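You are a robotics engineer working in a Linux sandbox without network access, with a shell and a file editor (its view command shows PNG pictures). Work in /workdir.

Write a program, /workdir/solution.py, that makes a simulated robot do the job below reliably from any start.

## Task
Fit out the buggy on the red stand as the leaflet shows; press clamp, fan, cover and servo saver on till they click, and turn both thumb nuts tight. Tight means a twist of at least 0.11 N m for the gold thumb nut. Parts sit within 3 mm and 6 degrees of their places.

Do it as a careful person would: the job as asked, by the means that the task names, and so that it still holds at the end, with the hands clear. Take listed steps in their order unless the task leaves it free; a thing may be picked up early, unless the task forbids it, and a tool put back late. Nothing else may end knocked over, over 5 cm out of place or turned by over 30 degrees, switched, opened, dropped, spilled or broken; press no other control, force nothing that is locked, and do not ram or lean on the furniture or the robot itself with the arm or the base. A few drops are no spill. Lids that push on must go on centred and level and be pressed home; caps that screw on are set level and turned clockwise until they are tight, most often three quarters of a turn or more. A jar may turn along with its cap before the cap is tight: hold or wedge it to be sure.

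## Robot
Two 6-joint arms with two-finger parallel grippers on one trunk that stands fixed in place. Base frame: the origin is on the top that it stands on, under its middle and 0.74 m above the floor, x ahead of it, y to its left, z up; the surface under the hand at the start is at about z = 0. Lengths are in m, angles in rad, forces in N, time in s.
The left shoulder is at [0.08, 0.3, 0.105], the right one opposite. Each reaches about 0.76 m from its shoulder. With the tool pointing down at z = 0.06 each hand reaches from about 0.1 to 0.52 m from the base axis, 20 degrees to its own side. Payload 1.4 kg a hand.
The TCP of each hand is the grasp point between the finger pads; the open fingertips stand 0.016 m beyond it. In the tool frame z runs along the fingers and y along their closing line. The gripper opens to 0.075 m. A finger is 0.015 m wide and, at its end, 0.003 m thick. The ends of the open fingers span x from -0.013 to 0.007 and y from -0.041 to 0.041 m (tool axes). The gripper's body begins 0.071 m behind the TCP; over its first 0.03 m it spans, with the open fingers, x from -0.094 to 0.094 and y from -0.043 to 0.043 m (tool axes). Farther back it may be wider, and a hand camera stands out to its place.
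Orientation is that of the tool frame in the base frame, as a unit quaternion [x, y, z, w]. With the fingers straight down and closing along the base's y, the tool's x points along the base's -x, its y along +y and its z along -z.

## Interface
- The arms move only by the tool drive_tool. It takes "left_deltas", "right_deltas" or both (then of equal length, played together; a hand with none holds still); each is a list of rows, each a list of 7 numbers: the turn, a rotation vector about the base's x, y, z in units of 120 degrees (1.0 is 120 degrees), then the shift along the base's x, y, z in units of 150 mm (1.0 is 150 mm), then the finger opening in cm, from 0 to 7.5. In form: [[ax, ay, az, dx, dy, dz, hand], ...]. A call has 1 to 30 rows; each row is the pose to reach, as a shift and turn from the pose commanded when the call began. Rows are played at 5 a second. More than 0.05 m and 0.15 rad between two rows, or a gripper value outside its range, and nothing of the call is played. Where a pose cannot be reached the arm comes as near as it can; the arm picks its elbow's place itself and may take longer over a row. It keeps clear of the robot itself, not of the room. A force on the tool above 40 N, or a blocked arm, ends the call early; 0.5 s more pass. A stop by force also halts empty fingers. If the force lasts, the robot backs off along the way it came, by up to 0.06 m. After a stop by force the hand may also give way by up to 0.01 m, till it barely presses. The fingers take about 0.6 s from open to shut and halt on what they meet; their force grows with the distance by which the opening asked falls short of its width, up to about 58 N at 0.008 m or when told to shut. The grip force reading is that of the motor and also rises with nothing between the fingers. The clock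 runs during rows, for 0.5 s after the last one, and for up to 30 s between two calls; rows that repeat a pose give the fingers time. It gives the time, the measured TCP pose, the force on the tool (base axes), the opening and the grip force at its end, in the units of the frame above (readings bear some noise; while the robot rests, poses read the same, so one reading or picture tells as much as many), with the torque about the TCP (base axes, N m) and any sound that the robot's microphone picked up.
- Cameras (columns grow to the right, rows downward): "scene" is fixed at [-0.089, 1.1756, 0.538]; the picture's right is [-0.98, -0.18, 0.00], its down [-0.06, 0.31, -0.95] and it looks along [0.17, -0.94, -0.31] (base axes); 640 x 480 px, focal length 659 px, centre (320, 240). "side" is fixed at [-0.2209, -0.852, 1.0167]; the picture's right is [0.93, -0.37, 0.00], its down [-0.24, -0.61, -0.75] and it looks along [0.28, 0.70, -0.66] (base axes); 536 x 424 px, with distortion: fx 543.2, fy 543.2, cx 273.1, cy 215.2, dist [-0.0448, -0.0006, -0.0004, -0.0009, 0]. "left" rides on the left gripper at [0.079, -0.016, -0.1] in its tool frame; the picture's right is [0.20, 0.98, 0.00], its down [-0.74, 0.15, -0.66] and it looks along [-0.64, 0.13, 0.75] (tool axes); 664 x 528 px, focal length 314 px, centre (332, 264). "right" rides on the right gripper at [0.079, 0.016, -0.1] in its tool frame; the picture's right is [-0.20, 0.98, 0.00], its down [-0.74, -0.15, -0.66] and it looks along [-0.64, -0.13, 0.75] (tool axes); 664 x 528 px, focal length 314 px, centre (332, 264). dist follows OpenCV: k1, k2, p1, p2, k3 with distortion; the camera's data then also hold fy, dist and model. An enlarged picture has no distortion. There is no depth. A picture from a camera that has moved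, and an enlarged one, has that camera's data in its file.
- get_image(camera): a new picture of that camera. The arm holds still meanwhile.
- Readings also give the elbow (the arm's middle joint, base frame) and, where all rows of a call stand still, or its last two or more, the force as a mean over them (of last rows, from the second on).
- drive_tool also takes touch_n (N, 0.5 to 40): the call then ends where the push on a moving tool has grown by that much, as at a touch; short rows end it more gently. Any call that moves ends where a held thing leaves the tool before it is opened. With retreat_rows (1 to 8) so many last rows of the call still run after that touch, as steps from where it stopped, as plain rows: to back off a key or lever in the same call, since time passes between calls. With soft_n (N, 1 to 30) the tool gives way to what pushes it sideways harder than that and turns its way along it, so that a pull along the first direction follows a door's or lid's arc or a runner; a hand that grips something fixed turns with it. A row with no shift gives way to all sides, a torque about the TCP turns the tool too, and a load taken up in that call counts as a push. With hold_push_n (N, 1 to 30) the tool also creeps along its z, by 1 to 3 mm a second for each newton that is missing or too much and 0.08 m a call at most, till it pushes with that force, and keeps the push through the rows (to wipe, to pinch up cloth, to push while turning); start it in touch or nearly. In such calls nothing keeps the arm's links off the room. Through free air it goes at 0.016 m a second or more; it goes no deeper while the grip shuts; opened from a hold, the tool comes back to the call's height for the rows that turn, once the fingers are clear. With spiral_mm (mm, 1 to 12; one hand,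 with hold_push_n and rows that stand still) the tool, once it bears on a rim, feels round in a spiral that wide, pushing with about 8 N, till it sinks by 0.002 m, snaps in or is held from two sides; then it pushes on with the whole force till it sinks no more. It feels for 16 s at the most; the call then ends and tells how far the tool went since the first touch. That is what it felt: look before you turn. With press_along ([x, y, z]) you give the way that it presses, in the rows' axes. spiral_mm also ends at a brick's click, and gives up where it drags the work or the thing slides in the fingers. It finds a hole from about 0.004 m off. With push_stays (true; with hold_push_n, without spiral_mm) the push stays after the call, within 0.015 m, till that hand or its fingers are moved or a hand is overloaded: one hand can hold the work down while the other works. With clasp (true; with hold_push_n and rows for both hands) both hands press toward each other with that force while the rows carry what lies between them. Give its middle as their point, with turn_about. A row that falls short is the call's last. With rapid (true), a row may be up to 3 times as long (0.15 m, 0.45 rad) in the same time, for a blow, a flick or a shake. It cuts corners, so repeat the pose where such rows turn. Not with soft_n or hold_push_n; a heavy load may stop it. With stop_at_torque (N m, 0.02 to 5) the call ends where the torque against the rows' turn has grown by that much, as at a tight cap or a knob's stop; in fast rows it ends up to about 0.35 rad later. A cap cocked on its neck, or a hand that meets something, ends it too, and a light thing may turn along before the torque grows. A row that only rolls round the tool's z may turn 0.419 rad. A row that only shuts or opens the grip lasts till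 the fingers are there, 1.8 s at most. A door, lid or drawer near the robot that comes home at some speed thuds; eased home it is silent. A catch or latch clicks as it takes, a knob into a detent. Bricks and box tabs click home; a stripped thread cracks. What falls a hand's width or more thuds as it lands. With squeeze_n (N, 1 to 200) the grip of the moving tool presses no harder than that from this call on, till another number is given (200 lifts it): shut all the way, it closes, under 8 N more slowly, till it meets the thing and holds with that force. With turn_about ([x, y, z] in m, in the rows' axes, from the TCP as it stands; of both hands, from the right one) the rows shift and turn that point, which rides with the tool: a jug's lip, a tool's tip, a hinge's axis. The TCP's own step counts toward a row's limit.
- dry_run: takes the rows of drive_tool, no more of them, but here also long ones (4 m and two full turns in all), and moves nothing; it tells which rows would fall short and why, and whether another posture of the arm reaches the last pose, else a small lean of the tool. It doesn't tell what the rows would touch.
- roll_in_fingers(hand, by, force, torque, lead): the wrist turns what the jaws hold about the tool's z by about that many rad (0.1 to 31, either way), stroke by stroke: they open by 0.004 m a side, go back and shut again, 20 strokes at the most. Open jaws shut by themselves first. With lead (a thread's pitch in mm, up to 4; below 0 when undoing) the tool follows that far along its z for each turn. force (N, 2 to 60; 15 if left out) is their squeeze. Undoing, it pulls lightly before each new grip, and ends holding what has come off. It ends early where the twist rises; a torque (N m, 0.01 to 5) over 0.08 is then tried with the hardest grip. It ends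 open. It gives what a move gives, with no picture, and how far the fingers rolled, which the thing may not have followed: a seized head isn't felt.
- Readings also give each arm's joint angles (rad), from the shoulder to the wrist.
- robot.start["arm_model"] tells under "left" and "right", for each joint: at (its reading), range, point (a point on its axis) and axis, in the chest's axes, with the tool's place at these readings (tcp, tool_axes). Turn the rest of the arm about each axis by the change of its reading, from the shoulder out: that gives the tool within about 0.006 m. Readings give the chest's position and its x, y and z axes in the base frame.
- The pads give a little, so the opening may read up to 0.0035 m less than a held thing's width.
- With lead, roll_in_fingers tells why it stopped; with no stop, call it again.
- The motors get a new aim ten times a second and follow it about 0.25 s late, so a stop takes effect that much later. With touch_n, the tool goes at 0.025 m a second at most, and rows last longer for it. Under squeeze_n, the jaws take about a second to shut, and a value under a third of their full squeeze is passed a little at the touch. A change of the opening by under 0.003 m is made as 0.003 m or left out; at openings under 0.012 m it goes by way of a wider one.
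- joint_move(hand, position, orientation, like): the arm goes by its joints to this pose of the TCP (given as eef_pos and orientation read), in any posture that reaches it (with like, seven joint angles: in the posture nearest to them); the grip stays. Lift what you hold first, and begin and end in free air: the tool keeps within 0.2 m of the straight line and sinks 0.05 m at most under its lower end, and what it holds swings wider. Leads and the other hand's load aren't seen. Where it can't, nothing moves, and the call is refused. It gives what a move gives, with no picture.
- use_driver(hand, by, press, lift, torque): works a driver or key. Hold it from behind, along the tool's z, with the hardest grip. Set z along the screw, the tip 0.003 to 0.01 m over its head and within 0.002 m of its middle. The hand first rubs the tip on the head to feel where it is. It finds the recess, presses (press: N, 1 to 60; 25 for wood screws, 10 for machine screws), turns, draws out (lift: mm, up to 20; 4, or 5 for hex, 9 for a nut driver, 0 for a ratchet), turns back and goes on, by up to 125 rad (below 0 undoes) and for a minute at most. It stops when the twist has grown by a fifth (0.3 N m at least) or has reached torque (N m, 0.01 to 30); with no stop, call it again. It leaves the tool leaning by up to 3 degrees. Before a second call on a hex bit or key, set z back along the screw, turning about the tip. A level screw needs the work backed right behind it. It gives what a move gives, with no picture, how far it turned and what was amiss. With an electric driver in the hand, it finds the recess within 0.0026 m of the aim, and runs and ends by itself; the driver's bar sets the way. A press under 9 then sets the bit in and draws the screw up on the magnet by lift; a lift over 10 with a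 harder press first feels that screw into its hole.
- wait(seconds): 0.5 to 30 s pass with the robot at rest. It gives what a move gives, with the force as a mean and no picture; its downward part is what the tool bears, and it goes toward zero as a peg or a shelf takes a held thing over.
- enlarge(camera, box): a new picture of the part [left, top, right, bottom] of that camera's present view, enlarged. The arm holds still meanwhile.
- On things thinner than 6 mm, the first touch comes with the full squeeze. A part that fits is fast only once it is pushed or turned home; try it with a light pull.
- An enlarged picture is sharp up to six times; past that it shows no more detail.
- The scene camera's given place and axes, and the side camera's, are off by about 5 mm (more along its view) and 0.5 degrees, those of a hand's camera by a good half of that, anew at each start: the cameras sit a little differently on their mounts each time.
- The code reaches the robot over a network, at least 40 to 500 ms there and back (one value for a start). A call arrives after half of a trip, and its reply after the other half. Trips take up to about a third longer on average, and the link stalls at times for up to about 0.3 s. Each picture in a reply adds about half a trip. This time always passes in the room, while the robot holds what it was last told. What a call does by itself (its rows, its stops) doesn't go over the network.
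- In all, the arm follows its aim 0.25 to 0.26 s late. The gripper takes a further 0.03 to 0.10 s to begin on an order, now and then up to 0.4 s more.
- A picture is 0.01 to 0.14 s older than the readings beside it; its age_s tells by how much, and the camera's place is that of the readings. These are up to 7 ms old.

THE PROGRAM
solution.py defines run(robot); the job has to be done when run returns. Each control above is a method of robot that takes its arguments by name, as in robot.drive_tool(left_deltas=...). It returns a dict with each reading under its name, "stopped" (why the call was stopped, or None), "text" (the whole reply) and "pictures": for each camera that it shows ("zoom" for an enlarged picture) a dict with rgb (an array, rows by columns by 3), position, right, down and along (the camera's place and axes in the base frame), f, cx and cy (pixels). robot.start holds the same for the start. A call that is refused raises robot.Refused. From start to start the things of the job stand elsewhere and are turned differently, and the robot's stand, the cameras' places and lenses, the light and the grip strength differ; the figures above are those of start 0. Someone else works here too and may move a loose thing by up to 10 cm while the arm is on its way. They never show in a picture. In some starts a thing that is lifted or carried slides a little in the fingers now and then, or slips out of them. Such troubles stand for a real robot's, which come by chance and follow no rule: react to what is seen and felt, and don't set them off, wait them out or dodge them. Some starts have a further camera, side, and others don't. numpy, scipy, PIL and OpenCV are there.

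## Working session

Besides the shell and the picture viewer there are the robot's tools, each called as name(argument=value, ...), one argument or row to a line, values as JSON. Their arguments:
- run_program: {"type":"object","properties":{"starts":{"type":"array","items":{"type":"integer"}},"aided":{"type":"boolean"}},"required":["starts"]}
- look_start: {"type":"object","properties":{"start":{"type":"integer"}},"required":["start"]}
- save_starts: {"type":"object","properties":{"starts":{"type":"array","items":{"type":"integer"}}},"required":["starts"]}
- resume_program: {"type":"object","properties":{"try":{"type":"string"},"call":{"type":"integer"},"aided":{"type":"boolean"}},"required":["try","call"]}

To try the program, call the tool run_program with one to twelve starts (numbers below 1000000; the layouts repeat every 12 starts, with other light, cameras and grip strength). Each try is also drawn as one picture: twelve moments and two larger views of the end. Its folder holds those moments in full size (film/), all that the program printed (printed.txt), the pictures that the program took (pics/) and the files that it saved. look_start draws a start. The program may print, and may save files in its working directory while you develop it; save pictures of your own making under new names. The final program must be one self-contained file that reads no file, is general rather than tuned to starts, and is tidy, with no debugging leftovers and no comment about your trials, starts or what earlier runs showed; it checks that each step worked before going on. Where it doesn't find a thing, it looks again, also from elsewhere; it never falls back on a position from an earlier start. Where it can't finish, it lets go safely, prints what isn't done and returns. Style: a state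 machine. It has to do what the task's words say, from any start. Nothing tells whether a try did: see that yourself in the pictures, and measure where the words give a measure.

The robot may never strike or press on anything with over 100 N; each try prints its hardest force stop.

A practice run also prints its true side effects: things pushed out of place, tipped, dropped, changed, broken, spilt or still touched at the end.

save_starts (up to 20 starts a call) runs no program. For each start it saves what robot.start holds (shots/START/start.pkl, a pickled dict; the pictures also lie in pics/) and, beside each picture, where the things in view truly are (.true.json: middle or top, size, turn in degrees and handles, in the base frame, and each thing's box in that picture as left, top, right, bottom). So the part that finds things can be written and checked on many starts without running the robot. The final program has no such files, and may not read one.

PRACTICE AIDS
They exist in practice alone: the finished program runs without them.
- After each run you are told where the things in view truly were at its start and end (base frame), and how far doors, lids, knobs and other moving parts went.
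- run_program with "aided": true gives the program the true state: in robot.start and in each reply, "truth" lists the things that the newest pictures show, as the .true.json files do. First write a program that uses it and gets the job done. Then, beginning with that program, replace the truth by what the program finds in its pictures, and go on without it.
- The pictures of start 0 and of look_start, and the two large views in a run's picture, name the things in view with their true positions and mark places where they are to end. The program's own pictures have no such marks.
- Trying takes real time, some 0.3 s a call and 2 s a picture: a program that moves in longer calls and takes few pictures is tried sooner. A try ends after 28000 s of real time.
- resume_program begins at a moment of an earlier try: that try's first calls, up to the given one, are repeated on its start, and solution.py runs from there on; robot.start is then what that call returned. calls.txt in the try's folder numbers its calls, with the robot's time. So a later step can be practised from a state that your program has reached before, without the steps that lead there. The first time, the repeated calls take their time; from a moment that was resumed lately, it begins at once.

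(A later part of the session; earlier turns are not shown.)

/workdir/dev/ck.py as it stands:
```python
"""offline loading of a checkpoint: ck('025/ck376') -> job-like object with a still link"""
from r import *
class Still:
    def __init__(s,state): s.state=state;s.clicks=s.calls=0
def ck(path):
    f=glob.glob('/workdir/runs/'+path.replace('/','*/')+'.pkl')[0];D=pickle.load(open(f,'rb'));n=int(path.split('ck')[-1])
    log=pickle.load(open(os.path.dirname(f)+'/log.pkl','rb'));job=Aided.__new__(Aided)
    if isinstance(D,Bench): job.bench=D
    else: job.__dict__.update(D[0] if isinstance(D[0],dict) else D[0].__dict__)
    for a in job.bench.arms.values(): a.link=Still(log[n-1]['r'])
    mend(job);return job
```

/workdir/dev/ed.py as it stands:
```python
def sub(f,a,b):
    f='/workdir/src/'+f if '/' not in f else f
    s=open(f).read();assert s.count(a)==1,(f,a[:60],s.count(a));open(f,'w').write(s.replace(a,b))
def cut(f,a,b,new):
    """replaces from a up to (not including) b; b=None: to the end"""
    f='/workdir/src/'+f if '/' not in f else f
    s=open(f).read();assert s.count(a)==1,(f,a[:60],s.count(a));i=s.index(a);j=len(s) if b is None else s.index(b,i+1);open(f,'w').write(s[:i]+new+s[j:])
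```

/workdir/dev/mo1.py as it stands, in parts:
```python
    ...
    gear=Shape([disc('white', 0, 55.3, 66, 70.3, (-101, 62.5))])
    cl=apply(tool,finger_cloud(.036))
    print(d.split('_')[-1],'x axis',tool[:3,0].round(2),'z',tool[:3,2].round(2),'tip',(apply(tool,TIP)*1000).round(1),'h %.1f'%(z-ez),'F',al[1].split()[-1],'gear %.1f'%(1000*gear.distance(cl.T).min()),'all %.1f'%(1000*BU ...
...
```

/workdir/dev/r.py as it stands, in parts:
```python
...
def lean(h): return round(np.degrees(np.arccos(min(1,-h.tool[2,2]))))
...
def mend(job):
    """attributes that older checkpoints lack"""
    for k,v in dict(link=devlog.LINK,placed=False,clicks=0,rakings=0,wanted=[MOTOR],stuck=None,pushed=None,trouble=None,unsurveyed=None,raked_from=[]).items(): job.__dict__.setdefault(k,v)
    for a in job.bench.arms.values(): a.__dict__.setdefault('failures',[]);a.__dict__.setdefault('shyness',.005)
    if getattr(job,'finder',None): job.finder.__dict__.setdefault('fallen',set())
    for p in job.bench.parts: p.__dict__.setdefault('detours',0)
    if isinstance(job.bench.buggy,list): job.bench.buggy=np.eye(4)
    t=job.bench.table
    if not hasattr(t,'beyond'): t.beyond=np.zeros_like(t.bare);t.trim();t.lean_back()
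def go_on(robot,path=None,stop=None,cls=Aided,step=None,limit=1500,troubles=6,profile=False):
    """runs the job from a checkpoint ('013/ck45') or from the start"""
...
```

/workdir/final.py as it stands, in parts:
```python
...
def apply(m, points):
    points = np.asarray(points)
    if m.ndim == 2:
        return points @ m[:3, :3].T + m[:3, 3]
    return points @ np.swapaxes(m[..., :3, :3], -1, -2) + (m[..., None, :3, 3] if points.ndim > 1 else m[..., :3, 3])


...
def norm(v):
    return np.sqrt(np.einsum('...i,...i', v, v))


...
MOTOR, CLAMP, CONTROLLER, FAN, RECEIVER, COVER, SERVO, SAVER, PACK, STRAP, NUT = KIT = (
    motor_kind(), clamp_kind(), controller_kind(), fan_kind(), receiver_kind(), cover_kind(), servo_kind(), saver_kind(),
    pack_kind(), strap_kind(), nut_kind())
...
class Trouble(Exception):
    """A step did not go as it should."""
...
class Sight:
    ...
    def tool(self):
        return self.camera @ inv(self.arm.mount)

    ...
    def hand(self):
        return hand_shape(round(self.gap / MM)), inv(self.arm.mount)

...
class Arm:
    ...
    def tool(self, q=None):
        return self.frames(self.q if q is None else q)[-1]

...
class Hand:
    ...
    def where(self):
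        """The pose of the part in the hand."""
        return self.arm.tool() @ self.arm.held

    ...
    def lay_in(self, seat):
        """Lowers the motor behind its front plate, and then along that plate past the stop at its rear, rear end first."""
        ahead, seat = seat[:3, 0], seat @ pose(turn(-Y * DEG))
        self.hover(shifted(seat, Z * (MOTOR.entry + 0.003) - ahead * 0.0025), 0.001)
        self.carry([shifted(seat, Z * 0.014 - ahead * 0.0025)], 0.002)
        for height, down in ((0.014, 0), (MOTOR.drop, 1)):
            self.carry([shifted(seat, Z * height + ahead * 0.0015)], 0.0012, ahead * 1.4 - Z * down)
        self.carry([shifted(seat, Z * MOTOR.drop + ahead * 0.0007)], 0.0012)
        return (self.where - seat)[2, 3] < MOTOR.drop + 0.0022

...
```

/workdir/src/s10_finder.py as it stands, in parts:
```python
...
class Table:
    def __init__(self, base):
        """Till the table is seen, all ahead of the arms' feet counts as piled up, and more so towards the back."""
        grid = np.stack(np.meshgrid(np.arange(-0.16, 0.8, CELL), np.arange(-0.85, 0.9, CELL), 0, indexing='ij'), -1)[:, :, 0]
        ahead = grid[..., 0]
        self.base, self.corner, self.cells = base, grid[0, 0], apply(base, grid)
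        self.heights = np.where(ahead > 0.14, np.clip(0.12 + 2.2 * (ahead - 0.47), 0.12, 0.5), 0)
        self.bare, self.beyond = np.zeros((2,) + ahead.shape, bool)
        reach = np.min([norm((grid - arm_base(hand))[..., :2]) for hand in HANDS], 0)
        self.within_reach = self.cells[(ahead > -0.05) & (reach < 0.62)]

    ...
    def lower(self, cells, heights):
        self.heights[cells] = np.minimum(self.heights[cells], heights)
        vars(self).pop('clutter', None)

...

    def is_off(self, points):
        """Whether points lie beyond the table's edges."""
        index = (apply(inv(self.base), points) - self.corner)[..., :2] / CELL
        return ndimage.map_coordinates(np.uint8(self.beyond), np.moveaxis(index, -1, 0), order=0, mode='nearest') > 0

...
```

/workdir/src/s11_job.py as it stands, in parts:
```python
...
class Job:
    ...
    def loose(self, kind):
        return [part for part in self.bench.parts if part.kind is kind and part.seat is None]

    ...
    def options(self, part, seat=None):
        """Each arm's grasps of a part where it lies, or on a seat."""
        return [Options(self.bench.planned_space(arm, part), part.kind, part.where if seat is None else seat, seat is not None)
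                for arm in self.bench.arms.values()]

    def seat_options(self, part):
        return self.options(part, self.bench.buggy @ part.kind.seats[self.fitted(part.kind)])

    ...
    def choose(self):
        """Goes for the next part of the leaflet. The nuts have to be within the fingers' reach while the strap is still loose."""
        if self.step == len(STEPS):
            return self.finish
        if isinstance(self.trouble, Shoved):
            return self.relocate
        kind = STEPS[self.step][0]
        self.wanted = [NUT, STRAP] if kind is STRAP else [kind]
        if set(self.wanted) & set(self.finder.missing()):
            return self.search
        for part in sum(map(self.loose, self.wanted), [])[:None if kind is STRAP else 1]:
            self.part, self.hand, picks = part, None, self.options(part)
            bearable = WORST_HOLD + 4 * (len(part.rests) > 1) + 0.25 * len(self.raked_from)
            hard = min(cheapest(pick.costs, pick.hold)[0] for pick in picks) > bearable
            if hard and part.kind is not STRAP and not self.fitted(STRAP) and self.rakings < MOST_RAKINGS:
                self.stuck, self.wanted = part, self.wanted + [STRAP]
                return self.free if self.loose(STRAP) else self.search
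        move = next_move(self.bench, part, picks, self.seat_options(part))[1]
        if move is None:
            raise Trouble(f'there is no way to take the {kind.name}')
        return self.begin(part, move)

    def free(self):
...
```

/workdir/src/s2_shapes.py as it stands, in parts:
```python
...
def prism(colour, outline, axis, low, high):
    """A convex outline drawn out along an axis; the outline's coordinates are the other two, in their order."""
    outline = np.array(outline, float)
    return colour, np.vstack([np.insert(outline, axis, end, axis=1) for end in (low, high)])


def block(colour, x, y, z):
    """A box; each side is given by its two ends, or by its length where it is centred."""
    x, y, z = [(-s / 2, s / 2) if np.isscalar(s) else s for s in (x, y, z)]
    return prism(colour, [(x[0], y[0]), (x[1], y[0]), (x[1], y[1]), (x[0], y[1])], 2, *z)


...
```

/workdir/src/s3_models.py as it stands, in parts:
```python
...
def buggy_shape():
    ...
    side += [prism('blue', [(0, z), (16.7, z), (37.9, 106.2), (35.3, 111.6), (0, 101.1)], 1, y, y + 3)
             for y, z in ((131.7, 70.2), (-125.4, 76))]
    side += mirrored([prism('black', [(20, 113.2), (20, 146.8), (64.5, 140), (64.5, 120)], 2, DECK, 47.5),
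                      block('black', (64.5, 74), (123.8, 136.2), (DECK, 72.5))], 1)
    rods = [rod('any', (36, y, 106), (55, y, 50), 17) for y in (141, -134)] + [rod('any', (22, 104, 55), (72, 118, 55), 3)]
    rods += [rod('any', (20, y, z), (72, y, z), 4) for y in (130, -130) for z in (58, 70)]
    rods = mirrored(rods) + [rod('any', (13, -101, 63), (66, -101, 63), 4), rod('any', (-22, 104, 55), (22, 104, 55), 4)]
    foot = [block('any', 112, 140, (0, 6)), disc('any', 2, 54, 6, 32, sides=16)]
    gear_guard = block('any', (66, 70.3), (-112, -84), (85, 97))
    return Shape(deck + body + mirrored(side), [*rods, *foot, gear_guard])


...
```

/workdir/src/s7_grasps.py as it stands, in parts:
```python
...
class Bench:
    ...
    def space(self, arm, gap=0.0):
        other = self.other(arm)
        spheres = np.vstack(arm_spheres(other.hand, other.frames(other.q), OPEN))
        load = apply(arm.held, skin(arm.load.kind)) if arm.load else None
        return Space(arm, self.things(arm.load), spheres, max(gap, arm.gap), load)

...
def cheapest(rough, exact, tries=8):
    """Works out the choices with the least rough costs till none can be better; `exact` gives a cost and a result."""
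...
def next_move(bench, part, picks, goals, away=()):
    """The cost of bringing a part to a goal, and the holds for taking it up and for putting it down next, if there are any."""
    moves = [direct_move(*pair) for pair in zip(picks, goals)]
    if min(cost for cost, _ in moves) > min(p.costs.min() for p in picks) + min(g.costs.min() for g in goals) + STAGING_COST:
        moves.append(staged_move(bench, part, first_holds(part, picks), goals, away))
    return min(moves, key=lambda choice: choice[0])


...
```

View /workdir/pics/a.png

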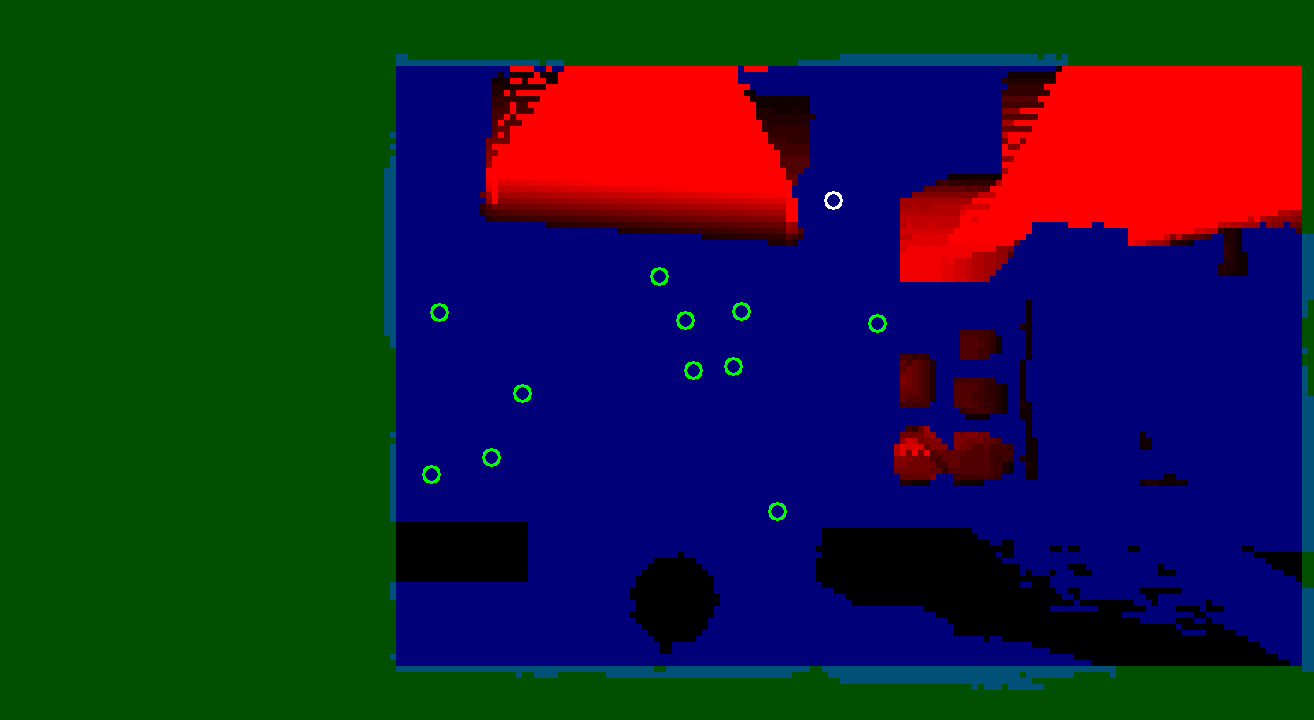

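```bash
cd /workdir; python - <<'E'
import sys;sys.path.insert(0,'dev')
from ed import *
sub('s10_finder.py',"""    def is_off(self, points):""","""    def shave(self, point):
        \"\"\"Takes the clutter round a point to be a little smaller than it seems, as it always is by some unknown amount.\"\"\"
        near = (norm((self.cells - point)[..., :2]) < 0.15) & (self.shaves < 2)
        self.shaves += near
        self.lower(near, ndimage.grey_erosion(self.heights, (3, 3))[near])

    def is_off(self, points):""")
sub('s10_finder.py',"""        self.bare, self.beyond = np.zeros((2,) + ahead.shape, bool)
""","""        self.bare, self.beyond = np.zeros((2,) + ahead.shape, bool)
        self.shaves = np.zeros(ahead.shape, int)
""")
sub('s11_job.py',"""        if move is None:
            raise Trouble(f'there is no way to take the {kind.name}')""","""        if move is None:
            self.bench.table.shave(part.middle)
            self.rakings -= 1
            raise Trouble(f'there is no way to take the {kind.name}')""")
sub('dev/r.py',"""    t=job.bench.table
""","""    t=job.bench.table;t.__dict__.setdefault('shaves',np.zeros(t.bare.shape,int))
""")
E
cat > dev/c2.py <<'E'
from ck import *
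job=ck('048_start107/ck222');b=job.bench
p=job.loose(CLAMP)[0]
for k in range(3):
    picks=job.options(p)
    print([cheapest(o.costs,o.hold)[0] for o in picks])
    c,m=next_move(b,p,picks,job.seat_options(p));print(c,m and (lean(m[0]),m[0].width,m[0].gap,m[0].loaded_way))
    b.table.shave(p.middle)
E
python dev/c2.py; sed -n 135,300p src/s10_finder.py
```

```text
[inf, inf]
inf None
[inf, np.float64(0.7684475028099302)]
15.706377284573371 (12, np.float64(0.0438), np.float64(0.0578), [array([0.   , 0.   , 0.003]), array([-0.0164, -0.0115,  0.003 ]), array([-0.0164, -0.0115,  0.038 ])])
[inf, np.float64(0.37546001325737244)]
15.020170638629342 (12, np.float64(0.0438), np.float64(0.0578), [array([0.   , 0.   , 0.045])])
            bench.travel(arm, q, OPEN)
            sight = arm.look()
            record = Record(sight.views[0], sight.camera, bench.screens(sight.camera, sight.views[0], arm, sight.q))
            score, where = buggy_guess(record, bench.table.within_reach, bench.random)
            note('buggy guess', arm.hand, score, where[:2, 3] * 1000, yaw_of(where) / DEG)  # DEV
            if score > 0.14:
                return arm, where
    raise Trouble('the buggy is not to be seen')


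def under_buggy(points):
    return (np.abs(points[..., :2]) < BUGGY.high[:2] + 0.02).all(-1)


@functools.cache
def patterns(kind, fallen):
    """One pattern for each way that a part can lie. Unless it has fallen it is upright; only the clamp may also be on its end."""
    rests = kind.rests if fallen else kind.rests[:1 + (kind is CLAMP)]
    return [Pattern(kind.shape, rest, kind.turns) for k, rest in enumerate(rests)
            if not ((rest @ kind.alike)[:, 2, :3] @ rests[:k, 2, :3].T > 0.99).any()]


def clearness(camera, lens, screened, points):
    """How well points show in a picture, from 0 to 1."""
    seen = apply(inv(camera), points)
    steepness = (camera[2, 3] - points[:, 2]) / norm(seen)
    return (1 - lens.pick(screened, lens.project(seen), 1)) * np.clip(2.4 - 4 * norm(seen), 0, 1) * (0.6 + 0.4 * steepness)


def best_view(bench, arms, points, worth, distances, elevations, margin=0.03):
    """The arm and the posture from which the most of some points show, and the worth of those that do."""
    targets, choices = bench.random.choice(points, 200, p=worth / worth.sum()), [(0, 0, None, None)]
    for arm in arms:
        for q in free_views(bench, arm, targets, distances, elevations, margin, 60):
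            camera = arm.tool(q) @ arm.mount
            gain = worth @ clearness(camera, SMALL_LENS, bench.screens(camera, SMALL_LENS, arm, q), points)
            choices.append((gain / (4 + joint_span(q - arm.q)), gain, arm, q))
    return max(choices, key=lambda choice: choice[0])[1:]


class Finder:
    """Looks over the table for the parts that are not accounted for."""

    def __init__(self, bench):
        self.bench, cells = bench, bench.table.within_reach
        self.cells = cells[(norm(cells) < KIT_RANGE) & (BUGGY.distance(cells.T) > 0.005)]
        self.fallen = set()
        self.forget()

    def patterns(self, kind):
        return patterns(kind, kind in self.fallen)

    def forget(self, near=None):
        """Begins anew, as things have moved; they are looked for first near a given point."""
        self.records, self.inspected, self.looks = [], [], np.zeros(len(self.cells))
        self.interest = np.ones(len(self.cells))
        if near is not None:
            self.interest = 0.3 + 8 * np.exp(-(norm(self.cells - near * (1, 1, 0)) / 0.12) ** 2)

    def missing(self):
        return [kind for kind in KIT if sum(part.kind is kind for part in self.bench.parts) < len(kind.seats)]

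    def record(self, sight, view):
        screened = self.bench.screens(sight.camera, view, sight.arm, sight.q)
        record = Record(view, sight.camera, cv2.dilate(screened, np.ones((5, 5))))
        self.bench.table.backdrop(record)
        return record

    def trim(self):
        self.bench.table.trim()
        self.bench.table.lean_back()
        on_table = ~self.bench.table.is_off(self.cells)
        self.cells, self.looks, self.interest = self.cells[on_table], self.looks[on_table], self.interest[on_table]
        for record in self.records:
            self.bench.table.backdrop(record)

    def keep(self, sight):
        record = self.record(sight, sight.views[0])
        self.records.append(record)
        self.looks += clearness(record.camera, record, np.uint8(record.colours == 0), self.cells + Z * 0.006)
        self.bench.table.carve(record)

    def visit(self, arm, q, detail=None):
        self.bench.travel(arm, q, OPEN)
        sight = arm.look([None] if detail is None else [None, zoom_on(arm, detail)])
        fit_buggy(self.bench, sight)
        self.keep(sight)
        return sight

    def explore(self, least, enough=1.8):
        """Takes the view that shows the most of what has been seen the least; tells whether there was one worth taking."""
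        worth = self.interest * np.maximum(1 - self.looks / enough, 0) ** 2
        worth *= np.where(under_buggy(self.cells), 5, 1)
        if not worth.any():
            return False
        gain, arm, q = best_view(self.bench, self.bench.arms.values(), self.cells[worth > 0] + Z * 0.006, worth[worth > 0],
                                 [0.2, 0.26, 0.33, 0.42], [15, 22, 30, 45, 60, 75, 88])
        note('explore', gain, worth.sum())  # DEV
        if gain > least:
            self.visit(arm, q)
        return gain > least

    def has_room(self, kind, where):
        """Whether a part could lie there, for all that is known."""
        things, middle = self.bench.fixtures() + [part.thing for part in self.bench.parts], apply(where, kind.shape.middle)
        return (distance_to(things, apply(where, skin(kind)[::3])).min() > -0.004
                and all(norm((part.middle - middle) * (1, 1, 0.5)) > 0.014 for part in self.bench.parts))

    def guesses(self):
        """Where the missing parts seem to lie, the clearest first: score, kind and pose."""
        taken = [part.thing for part in self.bench.parts] + self.bench.fixtures()
        cells = self.cells[distance_to(taken, self.cells + Z * 0.004) > 0.003]
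        found = [(score, kind, where) for kind in self.missing() for pattern in self.patterns(kind)
                 for score, where in pattern.best(pattern.likely(cells, self.records), self.records, 5)]
        return sorted(found, key=lambda guess: -guess[0])

    def follow_up(self, least, tries, proof):
        """Has a close look at each guess that is clear enough, unless that spot has had its tries."""
        before = list(self.inspected)
        for score, kind, where in self.guesses():
            middle = apply(where, kind.shape.middle)
            had, fresh = [sum(norm(middle - spot) < 0.015 for spot in spots) for spots in (before, self.inspected[len(before):])]
            if score > least and kind in self.missing() and had < tries and not fresh and self.has_room(kind, where):
                self.inspected.append(middle)
                note('guess', kind.name, score, middle[:2] * 1000)  # DEV
                self.inspect(kind, where, proof)

    def inspect(self, kind, where, proof=PROOF):
        """Looks closely at a spot where a part may lie, and adds what lies there to the bench if that is clear enough.

        Less than the full proof will do only under the buggy, where a part never shows as a whole.
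        """
        points = apply(where, skin(kind))[::5]
        distances = np.array([0.15, 0.19, 0.24]) + kind.shape.radius / 2
        _, arm, q = best_view(self.bench, self.bench.arms.values(), points, np.ones(len(points)), distances, [15, 25, 35, 50, 65])
        if arm:
            score, part = self.identify(self.visit(arm, q, corners_round(kind, where, 0.025)), Part(kind, where))
            note('identified', score, part and part.kind.name)  # DEV
            if part and score > (proof if under_buggy(part.middle) else PROOF):
                self.bench.parts.append(part)
                self.bench.table.account_for(*part.thing, 0.012 + 0.5 * part.kind.shape.high[2])

    def identify(self, sight, guess):
        """The missing part that a close view shows best near a guess, after its score."""
        records = [self.record(sight, sight.views[-1])]
        fallen = guess.kind in self.fallen
        near = self.cells[norm(self.cells - guess.middle * (1, 1, 0)) < 0.012 + guess.kind.shape.radius / 6 + 0.02 * fallen]
        found = sorted([(score, kind, where) for kind in self.missing() for pattern in self.patterns(kind)
                        for score, where in pattern.best(near, records, 1) if self.has_room(kind, where)], key=lambda f: -f[0])
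        found = [f for f in found[:14 if fallen else 6] if f[0] > max(0.2, 0.7 * found[0][0])]
        pattern = max(self.patterns(guess.kind), key=lambda pattern: pattern.rest[2, :3] @ guess.where[2, :3])
        place = np.r_[guess.middle[:2], yaw_of(guess.where @ inv(pattern.rest))]
        best = 0, None, None
        for score, kind, where in found + [(pattern.scores(place[None], records)[0], guess.kind, guess.where)]:
            part = Part(kind, where)
            if np.sqrt(score) > best[0]:
                fit = fit_part(self.bench, sight, part, [0.004, 0.004, 0.001, 0.006, 0.006, 0.15], 0.015)
                part.where = resting(kind, sight.camera @ fit.where)
                judge(part, score, fit)  # DEV
                proof = np.sqrt(score) * fit.score * min(1, fit.points / 60) * (0.92 if fallen and where[2, 2] < 0.9 else 1)
                best = max(best, (proof, part, fit), key=lambda choice: choice[0])
        if best[0] > 0.18:
            turn_round(self.bench, sight, *best[1:])
        return best[:2]
```

```bash
cd /workdir; grep -E "TROUBLE|REACH|off after|HEARD (thud|None)" runs/048_start{99,101,102,103,104,105,108,109,110}/out.txt | cut -c15-200
```

```text
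99/out.txt:881 1750s off after travel [2.22 -7.5 12.3 -92.8 3.1 5.1]
99/out.txt:945 1895s    HEARD None stopped in row 4 (left hand): the torque grew by the amount asked; the commanded pose is now the measured one
99/out.txt:951 1899s    HEARD None stopped in row 3 (left hand): the torque grew by the amount asked; the commanded pose is now the measured one
99/out.txt:1072 2092s    HEARD None stopped in row 4 (left hand): the torque grew by the amount asked; the commanded pose is now the measured one
99/out.txt:1077 2096s    HEARD None stopped in row 3 (left hand): the torque grew by the amount asked; the commanded pose is now the measured one
101/out.txt:46 157s off after travel [1.54 -17.8 24.9 -7.2 -3.5 -1.91]
101/out.txt:175 600s TROUBLE the motor does not go into its place
101/out.txt:390 917s off after travel [-3.8 23.5 -18.5 7.8 -2.25 -3.9]
101/out.txt:500 1064s    HEARD None stopped in row 7 (left hand): the held thing left the tool; the commanded pose is now the measured one
101/out.txt:501 1064s TROUBLE the left arm stopped: stopped in row 7 (left hand): the held thing left the tool; the commanded pose is now the measured one
101/out.txt:910 1814s    HEARD None stopped in row 13 (left hand): the torque grew by the amount asked; the commanded pose is now the measured one
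101/out.txt:917 1819s    HEARD None stopped in row 2 (left hand): the torque grew by the amount asked; the commanded pose is now the measured one
101/out.txt:1010 1980s    HEARD None stopped in row 4 (left hand): the torque grew by the amount asked; the commanded pose is now the measured one
101/out.txt:1015 1984s    HEARD None stopped in row 3 (left hand): the torque grew by the amount asked; the commanded pose is now the measured one
102/out.txt:178 638s TROUBLE the motor has not gone home
102/out.txt:181 642s off after travel [-0.24 -9.4 13.8 -145.5 1.89 -0.23]
102/out.txt:206 682s off after travel [0.86 33.4 -17.9 3.8 1.88 5.2]
102/out.txt:398 924s    REACH : row 5 (row 5: the arm would meet the robot's body; short by 0.005 m and 0.0 rad)
102/out.txt:398 924s TROUBLE joint_move was refused: it found no way there; nothing moved
102/out.txt:401 928s off after travel [-21.9 20.8 -1.76 -8.7 -5.5 -31.5]
102/out.txt:596 1220s TROUBLE the pack lies another way round
102/out.txt:617 1308s off after travel [0.5 -8.4 27.1 -27.0 -2.96 0.05]
102/out.txt:730 1525s off after travel [-0.7 -14.7 29.1 -14.7 -3.6 0.96]
102/out.txt:911 1823s    HEARD None stopped in row 23 (left hand): the torque grew by the amount asked; the commanded pose is now the measured one
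102/out.txt:917 1828s    HEARD None stopped in row 3 (left hand): the torque grew by the amount asked; the commanded pose is now the measured one
102/out.txt:1019 1991s    HEARD None stopped in row 23 (left hand): the torque grew by the amount asked; the commanded pose is now the measured one
102/out.txt:1024 1997s    HEARD None stopped in row 3 (left hand): the torque grew by the amount asked; the commanded pose is now the measured one
103/out.txt:582 1237s TROUBLE the pack lies another way round
103/out.txt:589 1280s TROUBLE the pack lies another way round
103/out.txt:596 1334s TROUBLE the pack lies another way round
103/out.txt:777 1642s    HEARD None stopped in row 3 (left hand): the torque grew by the amount asked; the commanded pose is now the measured one
103/out.txt:784 1648s    HEARD None stopped in row 3 (left hand): the torque grew by the amount asked; the commanded pose is now the measured one
103/out.txt:904 1847s    HEARD None stopped in row 5 (left hand): the torque grew by the amount asked; the commanded pose is now the measured one
103/out.txt:910 1852s    HEARD None stopped in row 3 (left hand): the torque grew by the amount asked; the commanded pose is now the measured one
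104/out.txt:210 681s off after travel [18.6 -9.6 17.0 -11.9 19.5 9.9]
104/out.txt:451 1016s off after travel [-1.58 15.5 -26.9 19.4 -1.43 0.88]
104/out.txt:516 1078s TROUBLE the fingers did not close on the servo saver as they should
104/out.txt:561 1154s TROUBLE the pack lies another way round
104/out.txt:568 1193s TROUBLE the pack lies another way round
104/out.txt:575 1233s TROUBLE the pack lies another way round
104/out.txt:582 1285s TROUBLE the pack lies another way round
104/out.txt:778 1630s    HEARD None stopped in row 7 (right hand): the torque grew by the amount asked; the commanded pose is now the measured one
104/out.txt:784 1635s    HEARD None stopped in row 3 (right hand): the torque grew by the amount asked; the commanded pose is now the measured one
104/out.txt:958 1850s TROUBLE the thumb nut does not go into its place
104/out.txt:1065 2015s    HEARD None stopped in row 4 (left hand): the torque grew by the amount asked; the commanded pose is now the measured one
104/out.txt:1072 2019s    HEARD None stopped in row 3 (left hand): the torque grew by the amount asked; the commanded pose is now the measured one
105/out.txt:407 940s    HEARD None stopped in row 1 (left hand): the held thing left the tool; the commanded pose is now the measured one
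105/out.txt:408 940s TROUBLE the left arm stopped: stopped in row 1 (left hand): the held thing left the tool; the commanded pose is now the measured one
105/out.txt:552 1154s TROUBLE the pack lies another way round
105/out.txt:559 1195s TROUBLE the pack lies another way round
105/out.txt:566 1233s TROUBLE the pack lies another way round
105/out.txt:774 1640s    HEARD None stopped in row 7 (right hand): the torque grew by the amount asked; the commanded pose is now the measured one
105/out.txt:779 1645s    HEARD None stopped in row 3 (right hand): the torque grew by the amount asked; the commanded pose is now the measured one
105/out.txt:787 1660s TROUBLE the thumb nut is not where it was
105/out.txt:947 1930s    HEARD None stopped in row 23 (left hand): the torque grew by the amount asked; the commanded pose is now the measured one
105/out.txt:953 1936s    HEARD None stopped in row 3 (left hand): the torque grew by the amount asked; the commanded pose is now the measured one
108/out.txt:1 5s off after travel [8.5 -18.2 27.0 -5.6 32.9 5.1]
108/out.txt:53 174s off after travel [-26.0 -2.42 -24.4 13.0 -24.2 -17.0]
108/out.txt:71 225s off after travel [-18.6 -11.2 19.6 -19.3 -16.5 -8.9]
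108/out.txt:82 255s off after travel [-15.6 -19.7 13.8 -18.1 -2.23 -17.9]
108/out.txt:110 418s off after travel [6.7 13.1 -29.5 23.2 2.9 5.9]
108/out.txt:115 442s off after travel [0.29 27.3 -30.1 10.3 1.91 -6.0]
108/out.txt:153 592s off after travel [-9.9 -24.4 28.6 -19.9 -10.3 -7.0]
108/out.txt:405 1058s off after travel [-8.7 -29.3 -0.36 -11.3 -3.3 -16.4]
108/out.txt:409 1066s off after travel [3.3 24.4 -25.6 11.1 9.0 3.0]
108/out.txt:458 1239s off after travel [1.92 -26.9 40.0 -17.7 3.8 0.7]
108/out.txt:488 1303s off after travel [-1.79 15.2 -35.7 12.5 2.97 2.32]
108/out.txt:819 1743s off after travel [-0.78 -28.4 46.5 -19.2 -0.6 1.36]
108/out.txt:910 1895s    HEARD None stopped in row 4 (right hand): the torque grew by the amount asked; the commanded pose is now the measured one
108/out.txt:915 1899s    HEARD None stopped in row 3 (right hand): the torque grew by the amount asked; the commanded pose is now the measured one
108/out.txt:1015 2078s    HEARD None stopped in row 3 (left hand): the torque grew by the amount asked; the commanded pose is now the measured one
108/out.txt:1022 2082s    HEARD None stopped in row 3 (left hand): the torque grew by the amount asked; the commanded pose is now the measured one
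109/out.txt:850 1833s    HEARD None stopped in row 5 (left hand): the torque grew by the amount asked; the commanded pose is now the measured one
109/out.txt:856 1838s    HEARD None stopped in row 3 (left hand): the torque grew by the amount asked; the commanded pose is now the measured one
109/out.txt:949 2000s    HEARD None stopped in row 5 (left hand): the torque grew by the amount asked; the commanded pose is now the measured one
109/out.txt:954 2005s    HEARD None stopped in row 3 (left hand): the torque grew by the amount asked; the commanded pose is now the measured one
110/out.txt:39 135s off after travel [-3.3 20.4 -21.0 17.3 -3.0 -2.05]
110/out.txt:896 1805s    HEARD None stopped in row 4 (right hand): the torque grew by the amount asked; the commanded pose is now the measured one
110/out.txt:903 1808s    HEARD None stopped in row 3 (right hand): the torque grew by the amount asked; the commanded pose is now the measured one
110/out.txt:1008 1973s    HEARD None stopped in row 4 (left hand): the torque grew by the amount asked; the commanded pose is now the measured one
110/out.txt:1015 1977s    HEARD None stopped in row 3 (left hand): the torque grew by the amount asked; the commanded pose is now the measured one
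```

```bash
cd /workdir; cat > dev/c3.py <<'E'
from ck import *
for s in (99,100,101,102,103,104,105,106,107,108,109,110):
    d=glob.glob(f'/workdir/runs/048_start{s}')[0];c=min(int(f.split('ck')[-1][:-4]) for f in glob.glob(d+'/ck*.pkl'))
    job=ck(f'048_start{s}/ck{c}');b=job.bench;out=[]
    for kind in (MOTOR,CLAMP):
        p=job.loose(kind)[0]
        for o in job.seat_options(p):
            c,h=cheapest(o.costs,o.hold);out.append(f'{o.space.arm.hand[0]} {c:.1f}'+(f' l{lean(h)} x{h.tool[0,0]:.0f} t{apply(h.grasp,TIP)[0]*1000:.0f}' if h else ''))
        p.where=p.seat=kind.seats[0]
    print(s,' | '.join(out))
E
python dev/c3.py
```

```text
99 l 7.2 l12 x-1 t0 | r 3.3 l6 x-1 t0 | l 2.1 l18 x0 t0 | r 0.9 l12 x-0 t0
100 l 3.5 l6 x-1 t0 | r 1.9 l0 x-1 t0 | l 0.9 l12 x0 t0 | r 0.2 l6 x-0 t0
101 l 0.5 l0 x-1 t0 | r 17.0 l36 x-1 t20 | l 0.2 l6 x0 t0 | r 5.0 l30 x-0 t0
102 l 2.2 l0 x-1 t0 | r 5.0 l6 x-1 t0 | l 0.8 l6 x0 t0 | r 1.9 l12 x-0 t0
103 l 0.5 l0 x-1 t0 | r inf | l 0.0 l0 x-0 t0 | r 10.2 l42 x-0 t0
104 l 2.7 l0 x-1 t0 | r 4.6 l6 x-1 t0 | l 0.9 l12 x0 t0 | r 1.7 l12 x-0 t0
105 l 2.3 l0 x-1 t0 | r 2.5 l0 x-1 t0 | l 0.8 l6 x0 t0 | r 0.2 l6 x-0 t0
106 l 2.2 l0 x-1 t0 | r 2.5 l0 x-1 t0 | l 0.7 l6 x0 t0 | r 1.0 l6 x-0 t0
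107 l 2.3 l0 x-1 t0 | r 3.3 l6 x-1 t0 | l 0.8 l6 x0 t0 | r 0.9 l12 x-0 t0
108 l 2.2 l0 x-1 t0 | r 2.5 l0 x-1 t0 | l 0.7 l6 x0 t0 | r 1.0 l6 x-0 t0
109 l 0.5 l0 x-1 t0 | r inf | l 0.0 l0 x-0 t0 | r 13.4 l48 x-0 t0
110 l 2.2 l0 x-1 t0 | r 1.9 l0 x-1 t0 | l 0.7 l6 x0 t0 | r 0.2 l6 x-0 t0
```

```bash
cd /workdir; sed -i 's/cl=apply(tool,finger_cloud(.036))/cl=apply(tool,finger_cloud(.036,Shape(finger_solids(0)).surface(.0007)[0]))/' dev/mo1.py; python dev/mo1.py | sed 's/x axis.*z \[/[/' | sort -k2,2 | cut -c1-100 | grep -E "start(100|103|106|109|88|89|90|91|96|108|99|95|92)"; python - <<'E'
import sys;sys.path.insert(0,'/workdir/dev')
from r import *
P=FINGER_POINTS*1000;print(len(P));e=P[(P[:,0]<-5)&(P[:,2]>-54)];b=-5-(16-e[:,2])*np.where(e[:,2]>-10.6,.936,.86);print(e[e[:,0]<b+3].round(1)[np.argsort(-e[e[:,0]<b+3][:,2])].T)
E
grep -n "def surface" -A28 src/s2_shapes.py; grep -n "FINGER_POINTS" src/*.py | cut -c1-140
```

```text
start100 [ 0.  0. -1.] tip [ 32.6 -68.2  64.8] h 7.7 F 2.3] gear 3.2 all -0.4 plan 2.1
start103 [ 0.  0. -1.] tip [ 30.5 -67.9  63.2] h 4.9 F 3.0] gear 3.8 all 0.1 plan 2.1
start106 [ 0.  0. -1.] tip [ 30.3 -68.2  62.7] h 5.6 F 2.8] gear 3.6 all 0.0 plan 2.1
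start108 [ 0.  0. -1.] tip [ 28.7 -68.   61. ] h 3.1 F -1.7] gear 3.8 all 0.1 plan 2.1
start109 [ 0.  0. -1.] tip [ 30.2 -67.8  62.8] h 6.6 F 4.3] gear 3.8 all 0.1 plan 2.1
start88 [ 0.  0. -1.] tip [ 30.8 -68.2  63.3] h 5.4 F 3.0] gear 3.6 all -0.0 plan 2.1
start89 [ 0.  0. -1.] tip [ 30.  -67.8  62. ] h 5.3 F 3.1] gear 3.4 all -0.1 plan 2.1
start90 [ 0.  0. -1.] tip [ 29.3 -67.8  62.3] h 4.9 F 1.8] gear 4.1 all 0.4 plan 2.1
start91 [ 0.  0. -1.] tip [ 29.7 -67.8  62.6] h 7.2 F 5.0] gear 4.0 all 0.2 plan 2.1
start92 [ 0.1   0.   -0.99] tip [ 30.4 -68.   61.7] h 3.2 F 2] gear 7.4 all 1.7 plan 1.6
start95 [ 0.1   0.   -0.99] tip [ 28.9 -68.1  61.2] h 5.0 F 3.8] gear 8.5 all 1.3 plan 1.6
start96 [ 0.  0. -1.] tip [ 32.  -68.1  63.6] h 8.9 F 4.4] gear 3.0 all -0.6 plan 2.1
start99 [ 0.1   0.   -0.99] tip [ 29.1 -68.1  60.5] h 5.2 F 2.1] gear 8.0 all 0.6 plan 1.6
433
[[ -7.2  -7.6  -7.6  -8.9  -8.9 -10.2 -10.2 -10.4  -7.5  -7.5 -10.7 -10.7 -12.9 -12.9 -13.7 -13.7 -15.5 -15.5 -15.8 -15.8 -13.4 -13.4 -16.6 -19.1 -16.7 -19.7 -20.7
  -20.7 -19.3 -19.3 -22.  -22.  -22.  -22.3 -23.3 -23.3 -23.3 -29.9 -29.9 -29.9 -32.2 -32.4 -33.4 -33.4 -32.1 -39.2 -39.9 -40.4 -40.4 -43.9 -43.9 -47.4 -47.3 -47.3
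  -48.5 -50.8 -50.8 -50.8 -54.3 -54.3 -54.8 -55.5 -57.8 -57.7 -61.3 -61.3 -61.3 -59.7 -64.8 -64.8 -64.8 -64.8 -64.8 -64.8 -66.3 -66.3]
 [  0.1   1.4   3.6   1.5   3.8   1.6   4.1   0.3   4.1   0.3   4.5   0.4   4.6   1.6   4.7   0.5   1.5   4.4   0.6   5.1   5.1   0.6   5.5   0.7   0.7   5.9   4.7
    1.5   6.1   0.8   4.6   1.5   6.2   0.9   4.5   1.4   6.5   7.7   1.3   5.    8.9   1.4   4.7   9.4  10.   12.4   1.9  13.    4.5   4.7  12.5   4.2  14.3   2.3
   17.    4.4  18.2  13.8  13.4   4.6   2.7  20.5  21.7  22.9  23.5   3.7  12.5   3.2  21.8  14.2   5.5   3.3  23.   25.2   3.3  25.2]
 [ 13.7  13.2  13.2  11.8  11.8  10.4  10.4  10.2  10.2  10.2   7.9   7.9   7.6   7.6   6.7   6.7   4.8   4.8   4.4   4.4   4.4   4.4   2.1   1.    1.   -0.2  -0.8
   -0.8  -1.3  -1.3  -2.2  -2.2  -2.2  -2.5  -3.6  -3.6  -3.6 -10.6 -10.6 -10.6 -13.5 -13.7 -14.9 -14.9 -16.3 -22.  -22.8 -23.4 -23.4 -27.7 -27.7 -32.  -32.  -32.
  -33.4 -36.3 -36.3 -36.3 -40.6 -40.6 -41.2 -42.  -44.8 -47.7 -49.1 -49.1 -49.1 -50.3 -53.4 -53.4 -53.4 -53.4 -53.4 -53.4 -53.8 -53.8]]
165:    def surface(self, spacing):
166-        """Points all over the outside, with their normals and colours."""
167-        found = []
168-        for corners, colour in zip(self.solids, self.colour):
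169-            hull = ConvexHull(corners)
170-            for (a, b, c), plane in zip(corners[hull.simplices], hull.equations):
171-                n = int(max(norm(b - a), norm(c - a), norm(c - b)) / spacing * 1.5) + 1
172-                u, v = np.array([(i, j) for i in range(n + 1) for j in range(n + 1 - i)]).T[..., None] / n
173-                points = a + u * (b - a) + v * (c - a)
174-                found.append(np.c_[points, np.tile(np.r_[plane[:3], colour], (len(points), 1))])
175-        found = np.vstack(found)
176-        probes = found[:, :3] + 0.02 * MM * found[:, 3:6]
177-        for planes in self.planes:
178-            outside = (probes @ planes[:, :3].T + planes[:, 3]).max(1) > 0
179-            found, probes = found[outside], probes[outside]
180-        cells = np.c_[np.floor(found[:, :3] / spacing), np.rint(found[:, 3:6] * 0.8), found[:, 6]]
181-        order = np.argsort(norm(found[:, :3] / spacing - cells[:, :3] - 0.5))
182-        found = found[order[np.unique(cells[order], axis=0, return_index=True)[1]]]
183-        return found[:, :3], found[:, 3:6], found[:, 6].astype(int)
184-
185-
186-def cast(things, rays):
187-    """Casts rays from the camera at (shape, pose in the camera) pairs: distance, colour, normal and thing of each hit."""
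188-    nearness, normal = np.full(len(rays), 1e-6), np.zeros((len(rays), 3))
189-    colour, thing = np.full(len(rays), COLOUR_NAMES.index('wood')), np.full(len(rays), -1)
190-    for k, (shape, where) in enumerate(things):
191-        middle = apply(where, shape.middle)
192-        near = np.nonzero(middle @ middle - (rays @ middle) ** 2 < shape.radius ** 2)[0]
193-        if len(near):
src/s3_models.py:223:FINGER_POINTS = finger_points()
src/s5_planning.py:40:def finger_cloud(gap, points=FINGER_POINTS):
src/s5_planning.py:73:        self.arm, self.things, self.other, self.gap, self.outline = arm, things, other, gap, FINGER_POINTS
src/s7_grasps.py:491:        space.outline = FINGER_POINTS[::6]
src/s7_grasps.py:573:        fingers = finger_cloud(0.012, FINGER_POINTS[::6])
```

```bash
cd /workdir; python - <<'E'
import sys;sys.path.insert(0,'dev')
from ed import *
sub('src/s3_models.py',"gear_guard = block('any', (66, 70.3), (-112, -84), (85, 97))","gear_guard = prism('any', [(61, 92.5), (66, 85), (70, 85), (70, 101)], 1, -112, -84)")
E
grep -n "def prism" -A8 src/s2_shapes.py; python dev/c3.py;  python dev/mo1.py | sed 's/x axis.*z \[/[/' | sort -k2,2 | cut -c1-100 | grep -E "start(100|103|106|109|108|99|95|92)"
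```

```text
17:def prism(colour, outline, axis, low, high):
18-    """A convex outline drawn out along an axis; the outline's coordinates are the other two, in their order."""
19-    outline = np.array(outline, float)
20-    return colour, np.vstack([np.insert(outline, axis, end, axis=1) for end in (low, high)])
21-
22-
23-def block(colour, x, y, z):
24-    """A box; each side is given by its two ends, or by its length where it is centred."""
25-    x, y, z = [(-s / 2, s / 2) if np.isscalar(s) else s for s in (x, y, z)]
99 l 7.2 l12 x-1 t0 | r 3.3 l6 x-1 t0 | l 2.1 l18 x0 t0 | r 0.9 l12 x-0 t0
100 l 3.5 l6 x-1 t0 | r 2.3 l6 x-1 t0 | l 0.9 l12 x0 t0 | r 0.2 l6 x-0 t0
101 l 2.3 l6 x-1 t0 | r 17.1 l36 x-1 t20 | l 0.2 l6 x0 t0 | r 5.0 l30 x-0 t0
102 l 2.3 l6 x-1 t0 | r 5.0 l6 x-1 t0 | l 0.8 l6 x0 t0 | r 1.9 l12 x-0 t0
103 l 2.2 l6 x-1 t0 | r inf | l 0.0 l0 x-0 t0 | r 10.2 l42 x-0 t0
104 l 3.3 l6 x-1 t0 | r 4.6 l6 x-1 t0 | l 0.9 l12 x0 t0 | r 1.7 l12 x-0 t0
105 l 3.3 l6 x-1 t0 | r 2.3 l6 x-1 t0 | l 0.9 l6 x0 t0 | r 0.2 l6 x-0 t0
106 l 3.3 l6 x-1 t0 | r 2.3 l6 x-1 t0 | l 0.7 l6 x0 t0 | r 1.0 l6 x-0 t0
107 l 3.3 l6 x-1 t0 | r 3.3 l6 x-1 t0 | l 0.9 l6 x0 t0 | r 0.9 l12 x-0 t0
108 l 3.3 l6 x-1 t0 | r 2.3 l6 x-1 t0 | l 0.7 l6 x0 t0 | r 1.0 l6 x-0 t0
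109 l 2.3 l6 x-1 t0 | r inf | l 0.0 l0 x-0 t0 | r 13.4 l48 x-0 t0
110 l 3.3 l6 x-1 t0 | r 2.3 l6 x-1 t0 | l 0.7 l6 x0 t0 | r 0.2 l6 x-0 t0
start100 [ 0.  0. -1.] tip [ 32.6 -68.2  64.8] h 7.7 F 2.3] gear 3.2 all -1.8 plan -0.8
start103 [ 0.  0. -1.] tip [ 30.5 -67.9  63.2] h 4.9 F 3.0] gear 3.8 all -1.3 plan -0.8
start106 [ 0.  0. -1.] tip [ 30.3 -68.2  62.7] h 5.6 F 2.8] gear 3.6 all -1.4 plan -0.8
start108 [ 0.  0. -1.] tip [ 28.7 -68.   61. ] h 3.1 F -1.7] gear 3.8 all -1.3 plan -0.8
start109 [ 0.  0. -1.] tip [ 30.2 -67.8  62.8] h 6.6 F 4.3] gear 3.8 all -1.3 plan -0.8
start92 [ 0.1   0.   -0.99] tip [ 30.4 -68.   61.7] h 3.2 F 2] gear 7.4 all 1.7 plan 1.6
start95 [ 0.1   0.   -0.99] tip [ 28.9 -68.1  61.2] h 5.0 F 3.8] gear 8.5 all 1.3 plan 1.6
start99 [ 0.1   0.   -0.99] tip [ 29.1 -68.1  60.5] h 5.2 F 2.1] gear 8.0 all 0.6 plan 1.6
```

```bash
cd /workdir; python - <<'E'
import sys;sys.path.insert(0,'dev')
from ed import *
sub('s9_handling.py',"< MOTOR.drop + 0.0022","< MOTOR.drop + 0.0026")
E
cat > solution.py <<'E'
import sys;sys.path.insert(0,'/workdir/dev')
from r import *
def run(robot): go_on(robot,limit=3300,troubles=10)
E
cp solution.py dev/stub.py; python dev/build.py final.py && python dev/dry.py 3 2>&1 | tail -3; rm -rf bak/src_050; cp -r src bak/src_050; df -h /workdir | tail -1
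```

```text
unused global FAN
unused global COVER
unused global _
undefined set()
3230 lines; longer than 130: []
first call: drive_tool
/dev/vda        252G   13G   69G  16% /
```

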